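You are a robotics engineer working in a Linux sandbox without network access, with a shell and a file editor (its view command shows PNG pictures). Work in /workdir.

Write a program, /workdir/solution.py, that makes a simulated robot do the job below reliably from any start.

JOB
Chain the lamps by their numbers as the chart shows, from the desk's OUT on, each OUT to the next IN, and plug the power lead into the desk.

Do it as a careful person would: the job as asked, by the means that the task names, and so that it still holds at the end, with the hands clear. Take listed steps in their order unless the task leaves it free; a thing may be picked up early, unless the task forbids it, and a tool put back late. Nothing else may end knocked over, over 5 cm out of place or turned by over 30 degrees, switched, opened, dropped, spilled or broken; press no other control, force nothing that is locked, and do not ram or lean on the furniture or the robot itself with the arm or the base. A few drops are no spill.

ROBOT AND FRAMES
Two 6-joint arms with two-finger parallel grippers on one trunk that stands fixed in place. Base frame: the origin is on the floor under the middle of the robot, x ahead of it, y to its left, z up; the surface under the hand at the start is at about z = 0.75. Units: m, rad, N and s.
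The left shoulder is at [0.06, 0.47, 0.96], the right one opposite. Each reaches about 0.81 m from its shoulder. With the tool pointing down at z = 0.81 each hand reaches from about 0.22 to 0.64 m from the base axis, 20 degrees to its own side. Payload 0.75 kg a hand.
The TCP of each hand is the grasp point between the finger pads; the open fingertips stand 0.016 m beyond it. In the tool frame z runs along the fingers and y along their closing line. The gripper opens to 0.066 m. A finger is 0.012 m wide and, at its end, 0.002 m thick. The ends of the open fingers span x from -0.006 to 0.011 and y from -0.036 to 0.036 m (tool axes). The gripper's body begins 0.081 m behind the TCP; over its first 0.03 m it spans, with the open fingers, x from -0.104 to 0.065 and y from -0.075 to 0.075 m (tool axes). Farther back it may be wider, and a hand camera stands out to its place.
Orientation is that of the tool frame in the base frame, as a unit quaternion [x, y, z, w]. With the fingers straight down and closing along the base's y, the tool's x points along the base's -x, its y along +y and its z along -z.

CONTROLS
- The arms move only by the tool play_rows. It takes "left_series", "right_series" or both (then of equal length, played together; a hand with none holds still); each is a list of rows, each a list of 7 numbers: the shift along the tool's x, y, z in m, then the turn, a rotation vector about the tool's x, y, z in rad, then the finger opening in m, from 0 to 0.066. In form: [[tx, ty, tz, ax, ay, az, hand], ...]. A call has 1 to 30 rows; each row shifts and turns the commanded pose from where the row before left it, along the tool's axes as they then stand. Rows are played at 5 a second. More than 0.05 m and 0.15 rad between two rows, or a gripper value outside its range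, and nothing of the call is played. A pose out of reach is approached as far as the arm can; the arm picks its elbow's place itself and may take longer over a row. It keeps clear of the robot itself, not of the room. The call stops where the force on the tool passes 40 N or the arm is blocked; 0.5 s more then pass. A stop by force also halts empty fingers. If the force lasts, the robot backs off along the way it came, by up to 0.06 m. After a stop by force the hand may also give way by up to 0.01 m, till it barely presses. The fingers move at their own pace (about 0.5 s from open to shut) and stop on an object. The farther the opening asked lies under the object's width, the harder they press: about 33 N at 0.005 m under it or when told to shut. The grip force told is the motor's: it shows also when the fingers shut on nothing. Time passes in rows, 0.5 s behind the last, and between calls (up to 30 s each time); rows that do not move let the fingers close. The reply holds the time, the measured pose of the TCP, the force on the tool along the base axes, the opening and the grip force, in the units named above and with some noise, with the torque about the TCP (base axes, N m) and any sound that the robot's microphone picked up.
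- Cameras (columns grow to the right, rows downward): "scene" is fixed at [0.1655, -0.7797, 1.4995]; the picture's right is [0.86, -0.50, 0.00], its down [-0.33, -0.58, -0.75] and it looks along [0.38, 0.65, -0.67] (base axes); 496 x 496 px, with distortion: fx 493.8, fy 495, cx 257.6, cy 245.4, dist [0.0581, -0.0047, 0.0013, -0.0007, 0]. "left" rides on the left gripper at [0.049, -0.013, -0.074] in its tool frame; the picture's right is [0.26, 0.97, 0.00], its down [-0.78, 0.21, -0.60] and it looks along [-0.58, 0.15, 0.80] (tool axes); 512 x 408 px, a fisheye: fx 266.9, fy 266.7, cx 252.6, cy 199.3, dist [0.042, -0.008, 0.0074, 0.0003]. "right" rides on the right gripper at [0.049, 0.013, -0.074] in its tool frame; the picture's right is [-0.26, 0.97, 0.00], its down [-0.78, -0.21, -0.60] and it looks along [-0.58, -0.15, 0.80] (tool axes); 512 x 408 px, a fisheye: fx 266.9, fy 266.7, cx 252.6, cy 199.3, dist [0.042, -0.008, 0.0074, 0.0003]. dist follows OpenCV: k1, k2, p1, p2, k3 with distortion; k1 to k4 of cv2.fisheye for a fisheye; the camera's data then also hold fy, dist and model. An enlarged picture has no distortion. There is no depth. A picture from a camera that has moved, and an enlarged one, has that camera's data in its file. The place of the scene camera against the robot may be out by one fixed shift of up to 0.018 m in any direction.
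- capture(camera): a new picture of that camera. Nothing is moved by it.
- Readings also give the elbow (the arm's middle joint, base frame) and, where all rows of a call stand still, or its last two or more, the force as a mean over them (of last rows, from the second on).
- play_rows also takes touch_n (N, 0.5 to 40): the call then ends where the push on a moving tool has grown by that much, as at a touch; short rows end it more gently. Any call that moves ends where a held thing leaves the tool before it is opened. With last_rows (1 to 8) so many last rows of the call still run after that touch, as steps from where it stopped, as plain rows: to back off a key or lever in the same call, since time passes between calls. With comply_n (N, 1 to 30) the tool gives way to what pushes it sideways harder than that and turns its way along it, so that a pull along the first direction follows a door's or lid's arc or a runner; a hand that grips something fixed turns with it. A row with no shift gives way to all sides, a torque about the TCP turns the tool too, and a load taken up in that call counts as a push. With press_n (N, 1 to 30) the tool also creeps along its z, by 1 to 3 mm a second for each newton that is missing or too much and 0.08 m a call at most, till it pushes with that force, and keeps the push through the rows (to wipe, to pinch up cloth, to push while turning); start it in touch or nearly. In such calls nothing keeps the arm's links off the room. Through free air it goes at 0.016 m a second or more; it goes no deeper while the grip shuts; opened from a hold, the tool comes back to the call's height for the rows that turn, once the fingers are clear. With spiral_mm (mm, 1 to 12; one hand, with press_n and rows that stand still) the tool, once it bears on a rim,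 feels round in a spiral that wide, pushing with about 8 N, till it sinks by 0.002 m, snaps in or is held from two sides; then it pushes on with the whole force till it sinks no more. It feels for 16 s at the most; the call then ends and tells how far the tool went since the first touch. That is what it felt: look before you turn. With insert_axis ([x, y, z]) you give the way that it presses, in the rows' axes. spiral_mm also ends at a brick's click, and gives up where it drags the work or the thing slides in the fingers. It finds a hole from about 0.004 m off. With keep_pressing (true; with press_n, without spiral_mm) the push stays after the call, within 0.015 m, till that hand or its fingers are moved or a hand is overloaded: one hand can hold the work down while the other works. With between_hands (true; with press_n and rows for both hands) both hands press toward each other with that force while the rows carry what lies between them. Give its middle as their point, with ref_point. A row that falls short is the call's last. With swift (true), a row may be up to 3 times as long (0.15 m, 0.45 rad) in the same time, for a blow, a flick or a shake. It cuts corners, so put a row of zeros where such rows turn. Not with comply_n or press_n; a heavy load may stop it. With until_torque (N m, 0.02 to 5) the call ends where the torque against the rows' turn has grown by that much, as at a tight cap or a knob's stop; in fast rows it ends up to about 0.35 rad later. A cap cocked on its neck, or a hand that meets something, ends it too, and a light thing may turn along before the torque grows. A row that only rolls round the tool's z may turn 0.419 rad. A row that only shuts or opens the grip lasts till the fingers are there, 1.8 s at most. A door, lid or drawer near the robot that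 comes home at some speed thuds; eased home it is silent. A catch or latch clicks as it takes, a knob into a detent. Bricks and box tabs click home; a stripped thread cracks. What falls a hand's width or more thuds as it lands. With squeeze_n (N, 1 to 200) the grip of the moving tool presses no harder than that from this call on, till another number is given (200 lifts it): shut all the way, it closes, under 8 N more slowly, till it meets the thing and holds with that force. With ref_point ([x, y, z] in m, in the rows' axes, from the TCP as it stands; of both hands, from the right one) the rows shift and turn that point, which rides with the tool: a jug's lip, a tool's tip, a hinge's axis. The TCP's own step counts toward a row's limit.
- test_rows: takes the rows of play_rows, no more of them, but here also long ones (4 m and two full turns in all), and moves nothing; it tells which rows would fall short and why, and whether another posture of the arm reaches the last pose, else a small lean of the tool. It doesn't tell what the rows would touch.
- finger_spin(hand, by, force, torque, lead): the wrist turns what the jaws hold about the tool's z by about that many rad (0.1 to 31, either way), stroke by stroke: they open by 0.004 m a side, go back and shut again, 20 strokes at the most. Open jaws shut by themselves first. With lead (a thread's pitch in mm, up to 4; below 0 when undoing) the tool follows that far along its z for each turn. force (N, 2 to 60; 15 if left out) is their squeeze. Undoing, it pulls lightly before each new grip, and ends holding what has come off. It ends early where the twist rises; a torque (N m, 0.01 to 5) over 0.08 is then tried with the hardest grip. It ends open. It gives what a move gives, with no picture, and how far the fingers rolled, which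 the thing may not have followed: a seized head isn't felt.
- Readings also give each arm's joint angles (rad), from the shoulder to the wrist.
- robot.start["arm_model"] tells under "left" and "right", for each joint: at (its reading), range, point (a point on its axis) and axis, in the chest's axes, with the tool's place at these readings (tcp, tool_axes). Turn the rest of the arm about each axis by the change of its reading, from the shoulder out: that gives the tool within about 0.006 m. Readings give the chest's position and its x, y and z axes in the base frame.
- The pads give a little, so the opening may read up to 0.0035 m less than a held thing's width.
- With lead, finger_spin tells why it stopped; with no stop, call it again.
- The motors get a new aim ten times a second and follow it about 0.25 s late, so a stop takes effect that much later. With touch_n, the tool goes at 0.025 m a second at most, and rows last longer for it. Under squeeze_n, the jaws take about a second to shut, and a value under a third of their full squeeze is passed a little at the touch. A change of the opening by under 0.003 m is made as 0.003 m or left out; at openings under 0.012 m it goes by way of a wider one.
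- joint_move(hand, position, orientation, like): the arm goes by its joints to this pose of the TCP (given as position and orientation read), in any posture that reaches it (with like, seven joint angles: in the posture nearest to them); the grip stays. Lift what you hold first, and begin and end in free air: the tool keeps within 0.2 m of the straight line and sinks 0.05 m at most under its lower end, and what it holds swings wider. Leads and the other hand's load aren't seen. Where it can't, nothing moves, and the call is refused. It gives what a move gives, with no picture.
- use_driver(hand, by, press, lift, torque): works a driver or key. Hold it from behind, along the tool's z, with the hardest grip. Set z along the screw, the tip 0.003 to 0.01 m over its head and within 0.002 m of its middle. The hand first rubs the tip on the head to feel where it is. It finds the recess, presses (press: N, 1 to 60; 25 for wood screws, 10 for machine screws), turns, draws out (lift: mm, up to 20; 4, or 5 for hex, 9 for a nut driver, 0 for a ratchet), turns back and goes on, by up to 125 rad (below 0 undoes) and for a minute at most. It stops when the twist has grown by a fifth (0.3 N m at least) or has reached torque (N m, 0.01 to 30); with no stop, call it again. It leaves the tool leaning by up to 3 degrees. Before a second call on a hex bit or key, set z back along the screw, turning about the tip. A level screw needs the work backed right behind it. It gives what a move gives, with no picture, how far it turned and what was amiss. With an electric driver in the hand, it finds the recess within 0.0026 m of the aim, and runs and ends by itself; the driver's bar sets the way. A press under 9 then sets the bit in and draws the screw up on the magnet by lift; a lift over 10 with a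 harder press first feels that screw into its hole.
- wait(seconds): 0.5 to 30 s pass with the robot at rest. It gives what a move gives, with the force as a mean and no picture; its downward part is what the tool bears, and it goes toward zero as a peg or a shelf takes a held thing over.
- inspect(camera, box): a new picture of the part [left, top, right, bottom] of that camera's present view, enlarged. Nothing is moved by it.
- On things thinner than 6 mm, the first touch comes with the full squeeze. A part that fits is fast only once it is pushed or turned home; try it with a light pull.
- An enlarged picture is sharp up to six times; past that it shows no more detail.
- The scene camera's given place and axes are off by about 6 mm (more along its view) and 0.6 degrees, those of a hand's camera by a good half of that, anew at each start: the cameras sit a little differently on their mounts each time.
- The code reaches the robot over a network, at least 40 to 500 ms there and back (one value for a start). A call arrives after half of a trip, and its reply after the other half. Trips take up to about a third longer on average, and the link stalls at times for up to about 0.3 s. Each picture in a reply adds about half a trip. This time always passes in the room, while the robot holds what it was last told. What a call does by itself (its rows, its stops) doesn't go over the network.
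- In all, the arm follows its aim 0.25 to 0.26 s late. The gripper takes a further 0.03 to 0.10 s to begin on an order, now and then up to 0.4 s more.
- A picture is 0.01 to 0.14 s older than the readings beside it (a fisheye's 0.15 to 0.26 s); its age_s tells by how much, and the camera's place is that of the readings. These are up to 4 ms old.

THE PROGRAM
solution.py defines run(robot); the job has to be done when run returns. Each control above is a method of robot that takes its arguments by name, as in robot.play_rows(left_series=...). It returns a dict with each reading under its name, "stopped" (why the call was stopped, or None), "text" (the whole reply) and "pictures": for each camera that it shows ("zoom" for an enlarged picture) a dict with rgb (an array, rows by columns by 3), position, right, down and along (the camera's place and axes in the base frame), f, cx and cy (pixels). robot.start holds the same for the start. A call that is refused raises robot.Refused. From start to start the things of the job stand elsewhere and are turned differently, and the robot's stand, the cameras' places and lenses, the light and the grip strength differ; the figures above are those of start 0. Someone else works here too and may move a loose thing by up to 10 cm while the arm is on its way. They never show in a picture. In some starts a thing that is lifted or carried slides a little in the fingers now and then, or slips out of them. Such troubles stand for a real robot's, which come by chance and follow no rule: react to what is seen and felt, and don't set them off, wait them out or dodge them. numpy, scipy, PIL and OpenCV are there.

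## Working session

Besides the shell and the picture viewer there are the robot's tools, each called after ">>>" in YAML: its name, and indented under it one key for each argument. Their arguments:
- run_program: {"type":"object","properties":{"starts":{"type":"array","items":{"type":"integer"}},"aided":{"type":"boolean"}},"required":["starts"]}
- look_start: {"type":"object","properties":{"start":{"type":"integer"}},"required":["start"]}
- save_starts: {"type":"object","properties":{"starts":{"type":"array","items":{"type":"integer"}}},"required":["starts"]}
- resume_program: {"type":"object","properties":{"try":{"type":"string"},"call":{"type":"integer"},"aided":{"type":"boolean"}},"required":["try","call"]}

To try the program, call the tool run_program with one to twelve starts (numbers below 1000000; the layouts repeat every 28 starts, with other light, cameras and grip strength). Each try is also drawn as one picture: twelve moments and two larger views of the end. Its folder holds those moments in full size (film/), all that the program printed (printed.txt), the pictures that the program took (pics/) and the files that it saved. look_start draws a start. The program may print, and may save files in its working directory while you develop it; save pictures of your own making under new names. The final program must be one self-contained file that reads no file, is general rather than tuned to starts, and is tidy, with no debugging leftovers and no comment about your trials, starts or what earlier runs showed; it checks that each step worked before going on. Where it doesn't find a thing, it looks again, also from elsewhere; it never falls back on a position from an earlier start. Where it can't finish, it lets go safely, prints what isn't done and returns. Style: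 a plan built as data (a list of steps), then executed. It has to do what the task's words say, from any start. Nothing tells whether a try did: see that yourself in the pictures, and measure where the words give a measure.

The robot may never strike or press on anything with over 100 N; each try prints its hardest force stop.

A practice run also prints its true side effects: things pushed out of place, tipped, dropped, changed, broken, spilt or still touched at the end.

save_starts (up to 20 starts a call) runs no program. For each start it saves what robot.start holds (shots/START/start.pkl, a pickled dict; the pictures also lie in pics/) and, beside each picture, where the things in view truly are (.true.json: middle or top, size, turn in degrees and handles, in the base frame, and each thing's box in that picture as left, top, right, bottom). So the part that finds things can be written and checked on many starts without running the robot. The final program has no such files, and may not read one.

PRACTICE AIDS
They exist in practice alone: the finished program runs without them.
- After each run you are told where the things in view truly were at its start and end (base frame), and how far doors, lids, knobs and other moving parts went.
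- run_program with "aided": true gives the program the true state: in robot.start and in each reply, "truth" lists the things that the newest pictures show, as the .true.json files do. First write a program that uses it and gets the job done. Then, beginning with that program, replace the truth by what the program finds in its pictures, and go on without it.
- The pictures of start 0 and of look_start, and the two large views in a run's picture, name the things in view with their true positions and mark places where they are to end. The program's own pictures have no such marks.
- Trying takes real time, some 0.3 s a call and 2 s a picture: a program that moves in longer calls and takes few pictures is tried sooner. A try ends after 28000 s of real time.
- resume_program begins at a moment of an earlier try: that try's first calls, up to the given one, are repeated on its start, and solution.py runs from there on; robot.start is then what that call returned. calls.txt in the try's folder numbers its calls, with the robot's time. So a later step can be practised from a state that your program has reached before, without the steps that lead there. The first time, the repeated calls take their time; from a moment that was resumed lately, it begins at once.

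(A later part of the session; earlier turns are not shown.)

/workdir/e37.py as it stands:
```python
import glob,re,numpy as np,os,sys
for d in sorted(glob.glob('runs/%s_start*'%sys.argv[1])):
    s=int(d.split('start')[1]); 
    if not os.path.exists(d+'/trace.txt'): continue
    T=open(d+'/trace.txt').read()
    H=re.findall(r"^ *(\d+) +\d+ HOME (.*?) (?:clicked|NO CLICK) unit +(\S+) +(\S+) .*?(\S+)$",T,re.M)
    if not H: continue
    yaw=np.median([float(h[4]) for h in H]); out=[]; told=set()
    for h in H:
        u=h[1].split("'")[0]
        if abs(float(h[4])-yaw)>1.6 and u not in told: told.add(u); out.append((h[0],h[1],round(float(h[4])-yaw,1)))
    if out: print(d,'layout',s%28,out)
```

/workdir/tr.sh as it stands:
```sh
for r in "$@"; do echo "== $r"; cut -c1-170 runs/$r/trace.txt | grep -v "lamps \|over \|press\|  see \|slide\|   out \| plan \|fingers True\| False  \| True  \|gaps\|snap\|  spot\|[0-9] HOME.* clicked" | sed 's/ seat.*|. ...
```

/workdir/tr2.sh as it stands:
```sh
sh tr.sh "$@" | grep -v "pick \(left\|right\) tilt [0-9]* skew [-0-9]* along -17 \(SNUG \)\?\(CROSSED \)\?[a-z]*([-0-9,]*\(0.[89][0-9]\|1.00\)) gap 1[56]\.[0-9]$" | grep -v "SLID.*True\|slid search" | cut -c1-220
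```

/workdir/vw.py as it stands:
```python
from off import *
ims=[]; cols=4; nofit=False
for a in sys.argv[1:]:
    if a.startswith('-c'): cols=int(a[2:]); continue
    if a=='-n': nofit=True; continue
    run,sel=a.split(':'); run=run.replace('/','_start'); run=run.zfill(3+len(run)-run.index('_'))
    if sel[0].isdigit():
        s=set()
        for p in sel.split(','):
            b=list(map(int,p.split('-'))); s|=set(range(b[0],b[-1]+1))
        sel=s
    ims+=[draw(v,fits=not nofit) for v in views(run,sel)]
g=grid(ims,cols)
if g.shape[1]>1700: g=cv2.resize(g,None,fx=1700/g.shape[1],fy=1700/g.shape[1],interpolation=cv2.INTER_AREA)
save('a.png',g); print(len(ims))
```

>>> run_program:
  starts: [1000,1028,1056,1018,1046,1019,1020,1048,1032,1033,1014,1023]

```text
start 1000: the program ran to its end; ended at 675 s after 595 calls; force stops 0; side effects: none; picture: runs/033_start1000/film.png
truly, at the start (base frame, m): yellow lead middle [0.307, 0.14, 0.753]; yellow plug middle [0.414, 0.132, 0.757], turned -110.0 degrees; yellow plug middle [0.395, 0.079, 0.757], turned -110.0 degrees; red lead middle [0.304, -0.055, 0.753]; red plug middle [0.395, 0.001, 0.757], turned -76.0 degrees; red plug middle [0.411, -0.053, 0.757], turned -74.0 degrees; white lead middle [0.299, -0.101, 0.756]; white plug middle [0.399, -0.14, 0.758], turned -128.0 degrees; white plug middle [0.364, -0.185, 0.757], turned -125.0 degrees; blue lead middle [0.36, -0.318, 0.753]; blue plug middle [0.427, -0.234, 0.757], turned -54.0 degrees; blue plug middle [0.46, -0.279, 0.757], turned -54.0 degrees; orange lead middle [0.236, -0.444, 0.752]; orange plug middle [0.323, -0.383, 0.757], turned -71.0 degrees; orange plug middle [0.342, -0.435, 0.757], turned -70.0 degrees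; power lead middle [0.396, 0.296, 0.755]
truly, at the end (base frame, m): yellow lead middle [0.394, 0.118, 0.762]; yellow plug middle [0.496, 0.156, 0.774], turned -90.0 degrees; yellow plug middle [0.496, 0.078, 0.774], turned -90.0 degrees; red lead middle [0.406, -0.077, 0.762]; red plug middle [0.496, 0.022, 0.774], turned -89.0 degrees; red plug middle [0.496, -0.178, 0.774], turned -91.0 degrees; white lead middle [0.402, -0.142, 0.762]; white plug middle [0.496, -0.051, 0.774], turned -89.0 degrees; blue lead middle [0.405, -0.205, 0.764]; blue plug middle [0.496, -0.306, 0.774], turned -92.0 degrees; orange lead middle [0.394, -0.396, 0.763]; orange plug middle [0.496, -0.362, 0.774], turned -90.0 degrees; orange plug middle [0.496, -0.433, 0.774], turned -92.0 degrees; power lead middle [0.416, 0.286, 0.759]; black plug middle [0.494, 0.226, 0.774], turned -90.0 degrees; number five lamp middle [0.558, -0.462, 0.824], turned -90.0 degrees

start 1028: the program ran to its end; ended at 590 s after 493 calls; force stops 0; side effects: none; picture: runs/033_start1028/film.png
truly, at the start (base frame, m): yellow lead middle [0.307, 0.14, 0.753]; yellow plug middle [0.414, 0.132, 0.757], turned -110.0 degrees; yellow plug middle [0.395, 0.079, 0.757], turned -110.0 degrees; red lead middle [0.304, -0.055, 0.753]; red plug middle [0.395, 0.001, 0.757], turned -76.0 degrees; red plug middle [0.411, -0.053, 0.757], turned -74.0 degrees; white lead middle [0.299, -0.101, 0.756]; white plug middle [0.399, -0.14, 0.758], turned -128.0 degrees; white plug middle [0.364, -0.185, 0.757], turned -125.0 degrees; blue lead middle [0.36, -0.318, 0.753]; blue plug middle [0.427, -0.234, 0.757], turned -54.0 degrees; blue plug middle [0.46, -0.279, 0.757], turned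 -54.0 degrees; orange lead middle [0.236, -0.444, 0.752]; orange plug middle [0.323, -0.383, 0.757], turned -71.0 degrees; orange plug middle [0.342, -0.435, 0.757], turned -70.0 degrees; power lead middle [0.396, 0.296, 0.755]
truly, at the end (base frame, m): yellow lead middle [0.394, 0.118, 0.762]; yellow plug middle [0.496, 0.156, 0.774], turned -90.0 degrees; yellow plug middle [0.496, 0.078, 0.774], turned -90.0 degrees; red lead middle [0.406, -0.077, 0.762]; red plug middle [0.496, 0.022, 0.774], turned -90.0 degrees; red plug middle [0.496, -0.178, 0.774], turned -91.0 degrees; white lead middle [0.403, -0.143, 0.761]; white plug middle [0.496, -0.051, 0.774], turned -90.0 degrees; white plug middle [0.496, -0.234, 0.773], turned -91.0 degrees; blue lead middle [0.405, -0.206, 0.764]; blue plug middle [0.496, -0.107, 0.774], turned -89.0 degrees; blue plug middle [0.496, -0.306, 0.774], turned -91.0 degrees; orange lead middle [0.394, -0.397, 0.763]; orange plug middle [0.496, -0.362, 0.774], turned -90.0 degrees; orange plug middle [0.496, -0.434, 0.774], turned -90.0 degrees; power lead middle [0.417, 0.286, 0.759]

start 1056: the program ran to its end; ended at 607 s after 462 calls; force stops 0; side effects: none; picture: runs/033_start1056/film.png
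truly, at the start (base frame, m): yellow lead middle [0.307, 0.14, 0.753]; yellow plug middle [0.414, 0.132, 0.757], turned -110.0 degrees; yellow plug middle [0.395, 0.079, 0.757], turned -110.0 degrees; red lead middle [0.304, -0.055, 0.753]; red plug middle [0.395, 0.001, 0.757], turned -76.0 degrees; red plug middle [0.411, -0.053, 0.757], turned -74.0 degrees; white lead middle [0.299, -0.101, 0.756]; white plug middle [0.399, -0.14, 0.758], turned -128.0 degrees; white plug middle [0.364, -0.185, 0.757], turned -125.0 degrees; blue lead middle [0.36, -0.318, 0.753]; blue plug middle [0.427, -0.234, 0.757], turned -54.0 degrees; blue plug middle [0.46, -0.279, 0.757], turned -54.0 degrees; orange lead middle [0.236, -0.444, 0.752]; orange plug middle [0.323, -0.382, 0.757], turned -70.0 degrees; orange plug middle [0.343, -0.435, 0.757], turned -70.0 degrees; power lead middle [0.396, 0.296, 0.755]
truly, at the end (base frame, m): yellow lead middle [0.394, 0.118, 0.762]; yellow plug middle [0.496, 0.156, 0.774], turned -90.0 degrees; yellow plug middle [0.496, 0.079, 0.774], turned -90.0 degrees; red lead middle [0.405, -0.079, 0.762]; red plug middle [0.496, 0.022, 0.774], turned -87.0 degrees; red plug middle [0.496, -0.178, 0.774], turned -91.0 degrees; white lead middle [0.402, -0.142, 0.762]; white plug middle [0.496, -0.051, 0.774], turned -90.0 degrees; white plug middle [0.496, -0.233, 0.774], turned -93.0 degrees; blue lead middle [0.405, -0.206, 0.765]; blue plug middle [0.496, -0.107, 0.774], turned -89.0 degrees; blue plug middle [0.496, -0.306, 0.774], turned -91.0 degrees; orange lead middle [0.394, -0.397, 0.762]; orange plug middle [0.497, -0.362, 0.774], turned -90.0 degrees; orange plug middle [0.496, -0.433, 0.774], turned -90.0 degrees; power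 lead middle [0.416, 0.285, 0.759]

start 1018: the program ran to its end; ended at 695 s after 580 calls; force stops 0; side effects: none; picture: runs/033_start1018/film.png
truly, at the start (base frame, m): yellow lead middle [0.376, 0.297, 0.753]; yellow plug middle [0.48, 0.274, 0.757], turned -118.0 degrees; yellow plug middle [0.455, 0.224, 0.757], turned -118.0 degrees; red lead middle [0.382, 0.083, 0.753]; red plug middle [0.464, 0.152, 0.757], turned -65.0 degrees; red plug middle [0.488, 0.102, 0.757], turned -65.0 degrees; white lead middle [0.366, -0.053, 0.753]; white plug middle [0.471, -0.029, 0.757], turned -92.0 degrees; white plug middle [0.469, -0.085, 0.757], turned -92.0 degrees; blue lead middle [0.268, -0.153, 0.75]; blue plug middle [0.366, -0.11, 0.757], turned -81.0 degrees; blue plug middle [0.375, -0.165, 0.757], turned -81.0 degrees; orange lead middle [0.338, -0.322, 0.753]; orange plug middle [0.436, -0.279, 0.757], turned -81.0 degrees; orange plug middle [0.444, -0.334, 0.757], turned -81.0 degrees; power lead middle [0.437, 0.417, 0.755]
truly, at the end (base frame, m): yellow lead middle [0.444, 0.218, 0.762]; yellow plug middle [0.546, 0.255, 0.774], turned -90.0 degrees; yellow plug middle [0.546, 0.179, 0.774], turned -90.0 degrees; red lead middle [0.455, 0.024, 0.764]; red plug middle [0.546, 0.122, 0.774], turned -88.0 degrees; red plug middle [0.546, -0.077, 0.774], turned -93.0 degrees; white lead middle [0.452, -0.042, 0.762]; white plug middle [0.546, 0.05, 0.774], turned -89.0 degrees; white plug middle [0.546, -0.133, 0.774], turned -93.0 degrees; blue lead middle [0.455, -0.105, 0.765]; blue plug middle [0.546, -0.206, 0.774], turned -91.0 degrees; orange lead middle [0.444, -0.302, 0.763]; orange plug middle [0.546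, -0.262, 0.774], turned -90.0 degrees; orange plug middle [0.546, -0.342, 0.774], turned -91.0 degrees; power lead middle [0.466, 0.378, 0.76]; black plug middle [0.544, 0.325, 0.774], turned -90.0 degrees

start 1046: the program ran to its end; ended at 732 s after 573 calls; force stops 0; side effects: none; picture: runs/033_start1046/film.png
truly, at the start (base frame, m): yellow lead middle [0.376, 0.297, 0.753]; yellow plug middle [0.48, 0.274, 0.757], turned -118.0 degrees; yellow plug middle [0.455, 0.224, 0.757], turned -118.0 degrees; red lead middle [0.382, 0.083, 0.753]; red plug middle [0.464, 0.152, 0.757], turned -65.0 degrees; red plug middle [0.488, 0.102, 0.757], turned -65.0 degrees; white lead middle [0.366, -0.053, 0.753]; white plug middle [0.471, -0.029, 0.757], turned -92.0 degrees; white plug middle [0.469, -0.085, 0.757], turned -92.0 degrees; blue lead middle [0.268, -0.153, 0.75]; blue plug middle [0.366, -0.11, 0.757], turned -81.0 degrees; blue plug middle [0.375, -0.165, 0.757], turned -81.0 degrees; orange lead middle [0.338, -0.322, 0.753]; orange plug middle [0.436, -0.279, 0.757], turned -81.0 degrees; orange plug middle [0.444, -0.334, 0.757], turned -81.0 degrees; power lead middle [0.437, 0.417, 0.755]
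truly, at the end (base frame, m): yellow lead middle [0.444, 0.218, 0.761]; yellow plug middle [0.546, 0.254, 0.774], turned -89.0 degrees; yellow plug middle [0.546, 0.178, 0.774], turned -90.0 degrees; red lead middle [0.455, 0.023, 0.762]; red plug middle [0.546, 0.122, 0.774], turned -88.0 degrees; red plug middle [0.546, -0.078, 0.774], turned -92.0 degrees; white lead middle [0.453, -0.043, 0.763]; white plug middle [0.546, 0.051, 0.774], turned -90.0 degrees; white plug middle [0.546, -0.134, 0.774], turned -90.0 degrees; blue lead middle [0.456, -0.105, 0.764]; blue plug middle [0.546, -0.005, 0.774], turned -90.0 degrees; blue plug middle [0.546, -0.206, 0.774], turned -91.0 degrees; orange lead middle [0.444, -0.301, 0.762]; orange plug middle [0.546, -0.262, 0.774], turned -90.0 degrees; orange plug middle [0.546, -0.342, 0.774], turned -90.0 degrees; power lead middle [0.466, 0.378, 0.759]

start 1019: the program ran to its end; ended at 569 s after 470 calls; force stops 0; side effects: none; picture: runs/033_start1019/film.png
truly, at the start (base frame, m): yellow lead middle [0.328, 0.167, 0.753]; yellow plug middle [0.433, 0.143, 0.757], turned -118.0 degrees; yellow plug middle [0.407, 0.094, 0.757], turned -118.0 degrees; red lead middle [0.293, 0.003, 0.753]; red plug middle [0.4, 0.014, 0.757], turned -100.0 degrees; red plug middle [0.39, -0.041, 0.757], turned -100.0 degrees; white lead middle [0.277, -0.206, 0.753]; white plug middle [0.364, -0.143, 0.757], turned -69.0 degrees; white plug middle [0.384, -0.196, 0.757], turned -69.0 degrees; blue lead middle [0.347, -0.296, 0.753]; blue plug middle [0.454, -0.295, 0.757], turned -105.0 degrees; blue plug middle [0.44, -0.35, 0.757], turned -105.0 degrees; orange lead middle [0.261, -0.358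, 0.753]; orange plug middle [0.366, -0.38, 0.757], turned -117.0 degrees; orange plug middle [0.341, -0.43, 0.757], turned -117.0 degrees; power lead middle [0.394, 0.264, 0.756]
truly, at the end (base frame, m): yellow lead middle [0.394, 0.068, 0.762]; yellow plug middle [0.496, 0.106, 0.774], turned -90.0 degrees; yellow plug middle [0.496, 0.028, 0.774], turned -90.0 degrees; red lead middle [0.405, -0.127, 0.762]; red plug middle [0.496, -0.028, 0.774], turned -89.0 degrees; red plug middle [0.496, -0.227, 0.774], turned -93.0 degrees; white lead middle [0.402, -0.192, 0.762]; white plug middle [0.496, -0.101, 0.774], turned -89.0 degrees; white plug middle [0.496, -0.283, 0.774], turned -93.0 degrees; blue lead middle [0.405, -0.256, 0.764]; blue plug middle [0.496, -0.157, 0.774], turned -89.0 degrees; blue plug middle [0.496, -0.356, 0.774], turned -91.0 degrees; orange lead middle [0.393, -0.45, 0.763]; orange plug middle [0.496, -0.412, 0.774], turned -90.0 degrees; orange plug middle [0.494, -0.487, 0.774], turned -87.0 degrees; power lead middle [0.418, 0.245, 0.76]

start 1020: the program ran to its end; ended at 735 s after 540 calls; force stops 0; side effects: none; picture: runs/033_start1020/film.png
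truly, at the start (base frame, m): yellow lead middle [0.373, 0.215, 0.753]; yellow plug middle [0.48, 0.207, 0.757], turned -109.0 degrees; yellow plug middle [0.461, 0.154, 0.757], turned -109.0 degrees; red lead middle [0.313, 0.12, 0.753]; red plug middle [0.42, 0.106, 0.757], turned -113.0 degrees; red plug middle [0.398, 0.054, 0.757], turned -113.0 degrees; white lead middle [0.357, -0.154, 0.755]; white plug middle [0.427, -0.083, 0.757], turned -64.0 degrees; white plug middle [0.474, -0.139, 0.757], turned -74.0 degrees; blue lead middle [0.314, -0.165, 0.753]; blue plug middle [0.415, -0.203, 0.758], turned -125.0 degrees; blue plug middle [0.382, -0.248, 0.757], turned -125.0 degrees; orange lead middle [0.363, -0.306, 0.753]; orange plug middle [0.468, -0.287, 0.757], turned -95.0 degrees; orange plug middle [0.464, -0.343, 0.757], turned -95.0 degrees; power lead middle [0.446, 0.354, 0.755]
truly, at the end (base frame, m): yellow lead middle [0.444, 0.17, 0.762]; yellow plug middle [0.546, 0.209, 0.774], turned -90.0 degrees; yellow plug middle [0.546, 0.129, 0.774], turned -90.0 degrees; red lead middle [0.456, -0.028, 0.762]; red plug middle [0.546, 0.072, 0.774], turned -89.0 degrees; red plug middle [0.546, -0.129, 0.774], turned -90.0 degrees; white lead middle [0.453, -0.095, 0.764]; white plug middle [0.546, -0.001, 0.774], turned -88.0 degrees; blue lead middle [0.456, -0.155, 0.762]; orange lead middle [0.444, -0.356, 0.762]; orange plug middle [0.546, -0.312, 0.774], turned -90.0 degrees; orange plug middle [0.547, -0.401, 0.774], turned -90.0 degrees; power lead middle [0.466, 0.328, 0.759]; black plug middle [0.545, 0.279, 0.774], turned -90.0 degrees; number five lamp middle [0.608, -0.429, 0.824], turned -90.0 degrees; number four lamp middle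 [0.608, -0.284, 0.823], turned -90.0 degrees

start 1048: the program ran to its end; ended at 737 s after 619 calls; force stops 0; side effects: none; picture: runs/033_start1048/film.png
truly, at the start (base frame, m): yellow lead middle [0.373, 0.215, 0.753]; yellow plug middle [0.48, 0.207, 0.757], turned -109.0 degrees; yellow plug middle [0.461, 0.154, 0.757], turned -109.0 degrees; red lead middle [0.313, 0.12, 0.753]; red plug middle [0.42, 0.106, 0.757], turned -113.0 degrees; red plug middle [0.398, 0.054, 0.757], turned -113.0 degrees; white lead middle [0.357, -0.154, 0.755]; white plug middle [0.427, -0.083, 0.757], turned -64.0 degrees; white plug middle [0.474, -0.139, 0.757], turned -74.0 degrees; blue lead middle [0.314, -0.165, 0.753]; blue plug middle [0.415, -0.203, 0.758], turned -125.0 degrees; blue plug middle [0.382, -0.248, 0.757], turned -125.0 degrees; orange lead middle [0.363, -0.306, 0.753]; orange plug middle [0.468, -0.287, 0.757], turned -95.0 degrees; orange plug middle [0.464, -0.343, 0.757], turned -95.0 degrees; power lead middle [0.446, 0.354, 0.755]
truly, at the end (base frame, m): yellow lead middle [0.444, 0.17, 0.762]; yellow plug middle [0.546, 0.209, 0.774], turned -90.0 degrees; yellow plug middle [0.546, 0.129, 0.774], turned -90.0 degrees; red lead middle [0.455, -0.026, 0.762]; red plug middle [0.546, 0.072, 0.774], turned -89.0 degrees; red plug middle [0.545, -0.128, 0.774], turned -94.0 degrees; white lead middle [0.453, -0.095, 0.764]; white plug middle [0.546, -0.001, 0.774], turned -89.0 degrees; white plug middle [0.546, -0.185, 0.774], turned -91.0 degrees; blue lead middle [0.455, -0.156, 0.763]; blue plug middle [0.546, -0.057, 0.774], turned -89.0 degrees; blue plug middle [0.546, -0.256, 0.774], turned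 -91.0 degrees; orange lead middle [0.444, -0.356, 0.762]; orange plug middle [0.546, -0.312, 0.774], turned -90.0 degrees; orange plug middle [0.547, -0.401, 0.774], turned -90.0 degrees; power lead middle [0.466, 0.33, 0.759]

start 1032: the program ran to its end; ended at 697 s after 508 calls; force stops 0; side effects: none; picture: runs/033_start1032/film.png
truly, at the start (base frame, m): yellow lead middle [0.355, 0.23, 0.753]; yellow plug middle [0.462, 0.231, 0.757], turned -104.0 degrees; yellow plug middle [0.448, 0.177, 0.757], turned -104.0 degrees; red lead middle [0.246, 0.072, 0.753]; red plug middle [0.334, 0.134, 0.757], turned -70.0 degrees; red plug middle [0.353, 0.081, 0.757], turned -70.0 degrees; white lead middle [0.3, -0.077, 0.753]; white plug middle [0.368, 0.005, 0.757], turned -55.0 degrees; white plug middle [0.401, -0.041, 0.757], turned -55.0 degrees; blue lead middle [0.327, -0.198, 0.753]; blue plug middle [0.433, -0.177, 0.757], turned -94.0 degrees; blue plug middle [0.429, -0.233, 0.757], turned -94.0 degrees; orange lead middle [0.263, -0.365, 0.753]; orange plug middle [0.337, -0.288, 0.757], turned -59.0 degrees; orange plug middle [0.366, -0.335, 0.757], turned -59.0 degrees; power lead middle [0.397, 0.397, 0.755]
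truly, at the end (base frame, m): yellow lead middle [0.394, 0.218, 0.762]; yellow plug middle [0.496, 0.255, 0.774], turned -90.0 degrees; yellow plug middle [0.496, 0.178, 0.774], turned -90.0 degrees; red lead middle [0.405, 0.021, 0.764]; red plug middle [0.496, 0.122, 0.774], turned -88.0 degrees; red plug middle [0.496, -0.078, 0.774], turned -91.0 degrees; white lead middle [0.403, -0.043, 0.762]; white plug middle [0.496, 0.05, 0.774], turned -89.0 degrees; white plug middle [0.496, -0.134, 0.774], turned -90.0 degrees; blue lead middle [0.405, -0.105, 0.765]; blue plug middle [0.496, -0.007, 0.774], turned -90.0 degrees; blue plug middle [0.496, -0.206, 0.774], turned -91.0 degrees; orange lead middle [0.394, -0.297, 0.763]; orange plug middle [0.496, -0.263, 0.774], turned -90.0 degrees; orange plug middle [0.496, -0.334, 0.774], turned -90.0 degrees; power lead middle [0.416, 0.384, 0.759]

start 1033: the program ran to its end; ended at 697 s after 472 calls; force stops 0; side effects: none; picture: runs/033_start1033/film.png
truly, at the start (base frame, m): yellow lead middle [0.331, 0.048, 0.753]; yellow plug middle [0.438, 0.057, 0.757], turned -100.0 degrees; yellow plug middle [0.428, 0.002, 0.757], turned -100.0 degrees; red lead middle [0.317, -0.103, 0.753]; red plug middle [0.414, -0.058, 0.757], turned -80.0 degrees; red plug middle [0.424, -0.113, 0.757], turned -80.0 degrees; white lead middle [0.317, -0.275, 0.755]; white plug middle [0.389, -0.196, 0.758], turned -58.0 degrees; white plug middle [0.42, -0.243, 0.758], turned -57.0 degrees; blue lead middle [0.325, -0.268, 0.755]; blue plug middle [0.426, -0.302, 0.758], turned -123.0 degrees; blue plug middle [0.396, -0.348, 0.758], turned -125.0 degrees; orange lead middle [0.301, -0.442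, 0.753]; orange plug middle [0.407, -0.447, 0.757], turned -108.0 degrees; orange plug middle [0.39, -0.5, 0.757], turned -108.0 degrees; power lead middle [0.397, 0.247, 0.755]
truly, at the end (base frame, m): yellow lead middle [0.394, 0.068, 0.762]; yellow plug middle [0.496, 0.106, 0.774], turned -90.0 degrees; yellow plug middle [0.496, 0.028, 0.774], turned -90.0 degrees; red lead middle [0.405, -0.126, 0.762]; red plug middle [0.496, -0.029, 0.774], turned -89.0 degrees; red plug middle [0.495, -0.228, 0.774], turned -93.0 degrees; white lead middle [0.403, -0.193, 0.763]; white plug middle [0.496, -0.101, 0.774], turned -88.0 degrees; white plug middle [0.496, -0.284, 0.774], turned -91.0 degrees; blue lead middle [0.405, -0.255, 0.765]; blue plug middle [0.496, -0.157, 0.774], turned -90.0 degrees; blue plug middle [0.496, -0.356, 0.774], turned -91.0 degrees; orange lead middle [0.394, -0.449, 0.763]; orange plug middle [0.497, -0.412, 0.774], turned -90.0 degrees; orange plug middle [0.496, -0.484, 0.774], turned -88.0 degrees; power lead middle [0.416, 0.236, 0.759]

start 1014: the program ran to its end; ended at 767 s after 525 calls; force stops 0; side effects: none; picture: runs/033_start1014/film.png
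truly, at the start (base frame, m): yellow lead middle [0.296, 0.314, 0.753]; yellow plug middle [0.401, 0.29, 0.757], turned -118.0 degrees; yellow plug middle [0.374, 0.241, 0.757], turned -118.0 degrees; red lead middle [0.34, 0.175, 0.753]; red plug middle [0.443, 0.208, 0.757], turned -88.0 degrees; red plug middle [0.445, 0.152, 0.757], turned -88.0 degrees; white lead middle [0.257, -0.022, 0.753]; white plug middle [0.363, -0.012, 0.757], turned -100.0 degrees; white plug middle [0.354, -0.067, 0.757], turned -100.0 degrees; blue lead middle [0.342, -0.196, 0.753]; blue plug middle [0.448, -0.177, 0.757], turned -95.0 degrees; blue plug middle [0.443, -0.233, 0.757], turned -95.0 degrees; orange lead middle [0.269, -0.346, 0.753]; orange plug middle [0.334, -0.262, 0.757], turned -53.0 degrees; orange plug middle [0.368, -0.307, 0.757], turned -53.0 degrees; power lead middle [0.4, 0.397, 0.755]
truly, at the end (base frame, m): yellow lead middle [0.393, 0.219, 0.762]; yellow plug middle [0.496, 0.256, 0.774], turned -90.0 degrees; yellow plug middle [0.496, 0.178, 0.774], turned -90.0 degrees; red lead middle [0.407, 0.03, 0.763]; red plug middle [0.496, 0.122, 0.774], turned -89.0 degrees; red plug middle [0.496, -0.078, 0.774], turned -93.0 degrees; white lead middle [0.403, -0.042, 0.762]; white plug middle [0.496, 0.05, 0.774], turned -90.0 degrees; white plug middle [0.496, -0.134, 0.774], turned -92.0 degrees; blue lead middle [0.405, -0.104, 0.765]; blue plug middle [0.496, -0.006, 0.774], turned -90.0 degrees; blue plug middle [0.496, -0.206, 0.774], turned -91.0 degrees; orange lead middle [0.394, -0.298, 0.763]; orange plug middle [0.496, -0.262, 0.774], turned -90.0 degrees; orange plug middle [0.496, -0.334, 0.774], turned -90.0 degrees; power lead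 middle [0.416, 0.385, 0.758]

start 1023: the program ran to its end; ended at 657 s after 561 calls; force stops 0; side effects: none; picture: runs/033_start1023/film.png
truly, at the start (base frame, m): yellow lead middle [0.279, 0.227, 0.753]; yellow plug middle [0.386, 0.233, 0.757], turned -102.0 degrees; yellow plug middle [0.374, 0.178, 0.757], turned -102.0 degrees; red lead middle [0.24, 0.001, 0.753]; red plug middle [0.32, 0.072, 0.757], turned -64.0 degrees; red plug middle [0.345, 0.022, 0.757], turned -64.0 degrees; white lead middle [0.247, -0.108, 0.753]; white plug middle [0.354, -0.098, 0.757], turned -99.0 degrees; white plug middle [0.345, -0.153, 0.757], turned -99.0 degrees; blue lead middle [0.275, -0.26, 0.753]; blue plug middle [0.377, -0.226, 0.757], turned -87.0 degrees; blue plug middle [0.38, -0.282, 0.757], turned -87.0 degrees; orange lead middle [0.287, -0.421, 0.753]; orange plug middle [0.379, -0.367, 0.757], turned -75.0 degrees; orange plug middle [0.394, -0.421, 0.757], turned -75.0 degrees; power lead middle [0.339, 0.36, 0.755]
truly, at the end (base frame, m): yellow lead middle [0.343, 0.173, 0.762]; yellow plug middle [0.445, 0.216, 0.774], turned -89.0 degrees; yellow plug middle [0.446, 0.128, 0.774], turned -90.0 degrees; red lead middle [0.357, -0.03, 0.764]; red plug middle [0.446, 0.072, 0.774], turned -89.0 degrees; red plug middle [0.446, -0.127, 0.774], turned -93.0 degrees; white lead middle [0.353, -0.093, 0.763]; white plug middle [0.446, -0.001, 0.774], turned -90.0 degrees; white plug middle [0.446, -0.184, 0.774], turned -91.0 degrees; blue lead middle [0.354, -0.153, 0.768]; blue plug middle [0.446, -0.057, 0.774], turned -90.0 degrees; orange lead middle [0.343, -0.344, 0.763]; orange plug middle [0.446,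 -0.312, 0.774], turned -90.0 degrees; orange plug middle [0.445, -0.381, 0.774], turned -93.0 degrees; power lead middle [0.366, 0.333, 0.76]; black plug middle [0.443, 0.286, 0.775], turned -90.0 degrees
lamp 3's IN: the fingers don't hold the white plug
```

```bash
cd /workdir && cp -r src src_033 && for d in runs/033_start*; do echo "$d $(grep -c 'HOME.*clicked' $d/trace.txt) $(grep -c 'NOT HOME' $d/trace.txt) pops $(grep -c ' pop' $d/trace.txt)"; done; python3 e37.py 033; sh tr2.sh $(ls runs | grep ^033_)
```

```text
runs/033_start1000 22 2 pops 0
runs/033_start1014 22 0 pops 0
runs/033_start1018 22 0 pops 0
runs/033_start1019 22 0 pops 0
runs/033_start1020 22 0 pops 0
runs/033_start1023 22 0 pops 0
runs/033_start1028 22 0 pops 0
runs/033_start1032 22 0 pops 0
runs/033_start1033 22 0 pops 0
runs/033_start1046 22 0 pops 0
runs/033_start1048 22 0 pops 0
runs/033_start1056 22 0 pops 0
runs/033_start1019 layout 11 [('409', "lamp 5's IN", np.float64(1.7))]
runs/033_start1023 layout 15 [('499', "lamp 5's IN", np.float64(-2.5))]
== 033_start1000
 234 276 IN THE WAY lamp 2's OUT blu(429,-230,36,0.92) of lamp 3's OUT by 15
 249 295 put down 406.5 -207.6 h50.9
 294 346 pick right tilt 22 skew 0 along -17 HEMMED whi(429,-120,35,0.89) gap 15.8
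 329 388 pick right tilt 18 skew 0 along -24 SNUG CROSSED blu(378,-231,48,0.83) gap 15.8
 377 440 NOT HOME lamp 3's OUT NO CLICK unit 503.0 -80.7 750.0 | 0.0 0.0 -0.3
 399 464 NOT HOME lamp 3's OUT NO CLICK unit 502.8 -80.8 750.0 | 0.0 0.0 -0.3
== 033_start1014
 54 83 IN THE WAY the desk's OUT red(452,206,1,0.93) of lamp 1's OUT by 30
 69 106 put down 411.6 79.9 h-37.8
 69 106 MADE WAY for lamp 1's OUT [438.2 105.3] True
 71 108 IN THE WAY the desk's OUT red(451,205,1,0.97) of lamp 1's OUT by 30
 86 132 put down 419.7 147.5 h-30.5
 165 239 pick left tilt 18 skew 0 along -17 SNUG CROSSED HEMMED red(412,158,-26,1.00) gap 16.0
 193 282 STAGING red(444,64,-15,0.94) for [504.3 -79.7]
 208 306 put down 406.2 -65.4 h-62.8
 288 426 pick left tilt 18 skew -22 along -24 SNUG CROSSED whi(380,-14,35,0.88) gap 16.0 COVERED
 294 436 put down 407.2 40.1 h56.1
 305 452 pick left tilt 26 skew -22 along -17 HEMMED whi(417,37,35,0.91) gap 16.0
== 033_start1018
 66 85 IN THE WAY the desk's OUT red(470,154,25,0.90) of lamp 1's OUT by 8
 81 103 put down 471.3 132.0 h15.6
 149 180 IN THE WAY lamp 1's OUT whi(475,-87,-1,0.85) of lamp 2's OUT by 16
 164 198 put down 474.7 -121.2 h-16.5
 204 249 STAGING red(509,97,13,0.85) for [552. -80.1]
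 219 276 put down 351.3 -111.6 h-101.3
 231 295 pick right tilt 22 skew 0 along -24 SNUG CROSSED red(372,-78,-97,1.00) gap 15.9
 309 390 pick left tilt 35 skew -22 along -17 SNUG HEMMED whi(487,-27,3,0.81) gap 16.1
 363 453 pick right tilt 35 skew 0 along -17 SNUG CROSSED HEMMED blu(427,-44,2,0.78) gap 15.9
== 033_start1019
 127 164 pick right tilt 35 skew 0 along -17 SNUG HEMMED red(407,9,-9,1.00) gap 15.8
 185 233 IN THE WAY lamp 2's OUT blu(457,-297,-14,0.93) of lamp 3's OUT by 15
 200 252 put down 436.2 -320.9 h-29.3
 213 269 pick right tilt 18 skew 0 along -24 SNUG CROSSED whi(355,-204,22,0.88) gap 15.8
 244 306 pick right tilt 18 skew 0 along -17 SNUG HEMMED whi(391,-134,40,0.90) gap 15.8
== 033_start1020
 134 186 IN THE WAY lamp 1's OUT whi(480,-136,16,0.88) of lamp 2's OUT by 19
 149 208 put down 481.5 -171.1 h0.7
 189 267 STAGING red(417,-7,-61,0.94) for [ 550.6 -128.9]
 204 291 put down 382.4 -69.1 h-81.8
 283 401 pick right tilt 35 skew 0 along -24 SNUG CROSSED whi(401,-92,31,1.00) gap 16.0
 318 457 pick right tilt 35 skew 0 along -17 SNUG HEMMED blu(423,-178,-84,0.99) gap 15.7
== 033_start1023
 278 328 >>> lamp 3's IN: the fingers don't hold the white plug
 286 339 FIND UNIT 449.9 -27.7 750.0 | 0.0 0.0 0.5 backed True doubted False
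 300 359 pick right tilt 26 skew 0 along -24 SNUG whi(335,-99,38,0.96) gap 15.8 COVERED
 306 367 put down 392.4 -63.2 h35.3
== 033_start1028
 218 265 IN THE WAY lamp 2's OUT blu(430,-229,36,0.96) of lamp 3's OUT by 15
 233 285 put down 407.2 -206.4 h51.4
 276 336 pick right tilt 22 skew 0 along -17 HEMMED whi(428,-120,33,0.92) gap 15.7
 310 378 pick right tilt 18 skew 0 along -24 SNUG CROSSED blu(380,-231,49,0.89) gap 15.7
== 033_start1032
 134 185 IN THE WAY lamp 1's OUT whi(412,-37,34,0.88) of lamp 2's OUT by 22
 149 206 put down 403.9 -59.4 h28.2
 188 262 STAGING red(392,36,-53,0.91) for [508.5 -80.7]
 203 286 put down 356.0 -56.5 h-78.5
 215 306 pick right tilt 18 skew 0 along -17 HEMMED red(358,-56,-78,1.00) gap 16.0
 288 404 pick left tilt 26 skew -22 along -17 SNUG HEMMED whi(407,9,22,0.89) gap 16.0
== 033_start1033
 120 186 IN THE WAY lamp 1's OUT whi(422,-242,32,0.86) of lamp 2's OUT by 15
 135 210 put down 400.5 -230.4 h43.8
 216 328 pick right tilt 18 skew 0 along -17 HEMMED whi(398,-228,45,0.91) gap 16.0
 252 379 pick right tilt 18 skew -22 along -24 SNUG CROSSED whi(368,-222,8,1.00) gap 16.0
== 033_start1046
 66 88 IN THE WAY the desk's OUT red(469,155,25,0.89) of lamp 1's OUT by 8
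 81 107 put down 470.6 133.0 h15.5
 150 190 IN THE WAY lamp 1's OUT whi(476,-86,-1,0.86) of lamp 2's OUT by 17
 165 209 put down 475.7 -120.3 h-16.6
 204 260 STAGING red(509,98,14,0.83) for [552.4 -79.1]
 219 288 put down 351.1 -111.0 h-101.6
 231 307 pick right tilt 22 skew 0 along -24 SNUG CROSSED red(369,-93,-95,1.00) gap 16.0
 306 398 STAGING whi(479,-25,23,0.85) for [554.5 49.4]
 316 418 pick right tilt 18 skew 0 along -17 HEMMED whi(481,-28,23,0.92) gap 16.0
 322 428 put down 332.3 114.2 h99.4
== 033_start1048
 137 166 IN THE WAY lamp 1's OUT whi(479,-136,16,0.88) of lamp 2's OUT by 19
 152 184 put down 480.2 -171.1 h1.0
 192 237 STAGING red(418,-6,-61,0.94) for [ 549.8 -128.7]
 207 258 put down 371.9 -68.2 h-85.2
 323 396 TIPLESS
 323 396 pick right tilt 35 skew -22 along -24 SNUG CROSSED whi(374,-119,9,1.00) gap 15.8 COVERED
 329 405 put down 433.8 -124.0 h8.5
 399 493 pick right tilt 35 skew 0 along -17 SNUG CROSSED HEMMED blu(418,-161,-88,1.00) gap 16.0
== 033_start1056
 191 257 IN THE WAY lamp 2's OUT blu(429,-229,36,0.96) of lamp 3's OUT by 15
 206 279 put down 407.1 -206.7 h51.4
 248 333 pick right tilt 22 skew 0 along -17 HEMMED whi(428,-120,35,0.87) gap 15.9
 282 379 pick right tilt 18 skew 0 along -24 SNUG CROSSED blu(385,-233,49,0.79) gap 15.9
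```

```bash
cd /workdir && awk '$1>=318 && $1<=432' runs/033_start1000/trace.txt | cut -c1-170; python3 vw.py 33/1000:320-425 -c6
```

```text
 318   374    over blu(403,-207,50,0.77) blu(462,-275,31,0.76)
 318   374    over blu(403,-207,50,0.77) blu(462,-275,31,0.76)
 320   376    over blu(462,-275,32,1.00) blu(403,-207,50,0.90)
 329   388 pick right tilt 18 skew 0 along -24 SNUG CROSSED blu(378,-231,48,0.83) gap 15.8 seat    2.3   -0.5   -0.0 |  -0.5  -1.2   0.3
 332   392   see True kin [-30.8  -0.1  -0.8] vis [-31.2   1.3  -0.3] seat   -0.1    0.1    0.0 |  -0.3  -0.1   0.3 q 0.87
 336   396   see True kin [-6.4  1.5 -0.3] vis [-6.   1.1 -1. ] seat    0.2   -0.2   -0.2 |  -0.3  -0.2  -0.5 q 0.81
 338   398   see True kin [-5.  -1.5 -2.8] vis [-5.1 -1.4 -2.1] seat    0.3    0.2   -0.2 |   0.9  -0.3   0.9 q 0.84
 340   400   see True kin [-3.4 -0.2  1.2] vis [-3.5 -0.1  1.5] seat   -0.7    0.2    0.5 |   0.1   0.5  -0.2 q 0.88
 342   402   see True kin [-3.   0.3  1.8] vis [-3.8  0.9  3.2] seat   -0.9    0.2    0.9 |   0.3  -2.2   0.0 q 0.90
 345   406   press 5 [2.4 0.5 0.6] F [-12.4  -7.    3.2] lag [ 14.8 -12.1   0.3] 
 346   406   see True kin [2.4 0.5 0.6] vis [ 2.5 -0.1 -1. ] seat    0.7   -0.4   -1.1 |  -0.3   3.4  -0.6 q 0.81
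 347   408   press 8 [ 6.6 -0.2 -3.4] F [-4.   6.4  3.9] lag [ 20.4 -18.5   5.1] 
 348   409   press 10 [ 6.7 -0.3 -3.5] F [-14.2  -1.7   7.9] lag [ 29.5 -23.4   4.2] 
 349   410   press 12 [ 6.9 -0.3 -3.5] F [-17.1  -1.8   6.6] lag [ 34.5 -28.2   5.5] 
 350   411   press 14 [ 7.  -0.3 -3.5] F [-20.5  -4.3   6.4] lag [ 39.5 -32.9   6.8] 
 351   412   press 16 [ 7.1 -0.4 -3.6] F [-28.3  -9.6   5.2] lag [ 44.3 -37.6   8.1] 
 352   413   press 19 [ 7.3 -0.5 -3.4] F [-29.   -6.7   6.1] lag [ 51.5 -45.    9.8] 
 353   413   press 22 [ 7.5 -0.5 -3.4] F [-33.3 -11.6   3.7] lag [ 54.3 -44.3  13.2] 
 358   419    out 5.3   -5.5   -0.0    0.3 |   2.0   1.2   1.9
 360   420    out 5.2   -5.5   -0.1    0.5 |   2.4   0.3   1.5
 362   422    out 5.2   -6.6   -0.1    0.9 |  -0.1   6.8   2.3
 370   430   see True kin [ 7.2 -0.4 -1.1] vis [5.9 0.9 1.7] seat   -0.7    0.5    1.6 |   0.1  -5.0   2.2 q 0.93
 371   433   press 12 [6.7 1.2 1.3] F [-26.2 -12.7   3.3] lag [ 37.1 -29.    9.2] 
 372   434   press 14 [6.8 1.3 1.3] F [-28.6 -11.9   3.3] lag [ 42.8 -34.2  10. ] 
 373   435   press 16 [7.  1.3 1.3] F [-30.1 -10.3   3.3] lag [ 47.8 -39.2  11.2] 
 374   436   press 19 [7.1 1.5 1. ] F [-34.6 -11.2   2.6] lag [ 55.3 -47.4  13.4] 
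 377   440 NOT HOME lamp 3's OUT NO CLICK unit  503.0  -80.7  750.0 |   0.0   0.0  -0.3
 379   441    out 5.4   -5.5    0.2    0.0 |   1.9   1.1  -0.7
 381   443    out 5.5   -5.7    0.3    0.6 |   1.7  -0.5  -1.2
 383   444    out 5.5   -6.9    0.2    1.0 |   1.2   7.3  -0.7
 391   452   see False kin [ 7.7 -0.5 -1.7] vis [6.9 0.7 1.7] seat   -1.0    0.5    2.3 |   0.0  -5.2   2.4 q 0.96
 392   455   press 12 [7.3 0.6 1.5] F [-19.9  -6.3  -0.2] lag [ 36.3 -30.8   6.5] 
 393   456   press 14 [7.5 0.8 1.5] F [-22.6  -6.5   3.4] lag [ 41.5 -36.    7.4] 
 394   457   press 16 [7.7 0.8 1.4] F [-26.8  -8.4   3.6] lag [ 46.6 -41.2   8.7] 
 395   458   press 19 [7.9 1.  1.5] F [-31.4  -7.4   3. ] lag [ 54.  -49.4  10.5] 
 396   459   press 22 [8.4 1.3 1.5] F [-34.8 -11.6   2.5] lag [ 54.4 -44.9  14.1] 
 399   464 NOT HOME lamp 3's OUT NO CLICK unit  502.8  -80.8  750.0 |   0.0   0.0  -0.3
 401   465    out 5.4   -5.7    0.1    0.3 |   1.6   1.1   0.1
 403   466    out 5.4   -5.5    0.1    0.5 |   1.8  -0.4  -0.3
 405   468    out 5.3   -6.5    0.1    0.7 |   0.6   6.6   0.3
 413   475   see True kin [ 6.5  0.8 -0.4] vis [6.4 0.5 1.4] seat    0.2   -0.1    1.3 |  -0.3  -4.5   0.2 q 0.91
 414   479   press 12 [7.2 0.4 1.4] F [-20.9  -6.3   1.6] lag [ 35.7 -30.8   6.2] 
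 415   480   press 14 [7.3 0.4 1.4] F [-21.7  -4.6   3.9] lag [ 41.3 -36.    7.4] 
 416   481   press 16 [7.8 0.5 1.1] F [-19.3  -0.6   4.2] lag [ 46.  -41.3   9. ] 
 417   482    !! None snap []
 417   482   press 19 [11.5  0.1  1.1] F [-22.4  -1.5   1.5] lag [ 50.2 -48.5  10.7] 
 420   486 HOME lamp 3's OUT clicked unit  502.7  -80.9  750.0 |   0.0   0.0  -0.3
 422   488    over blu(462,-275,-38,0.97)
 422   488    over ora(326,-379,20,0.87) ora(346,-432,19,0.71)
 422   488    over blu(462,-275,-38,0.97)
 431   499 pick right tilt 18 skew 0 along -17  CROSSED blu(433,-250,-37,0.97) gap 15.8 seat    3.4   -0.8   -0.1 |  -0.4  -2.2  -0.2
30
```

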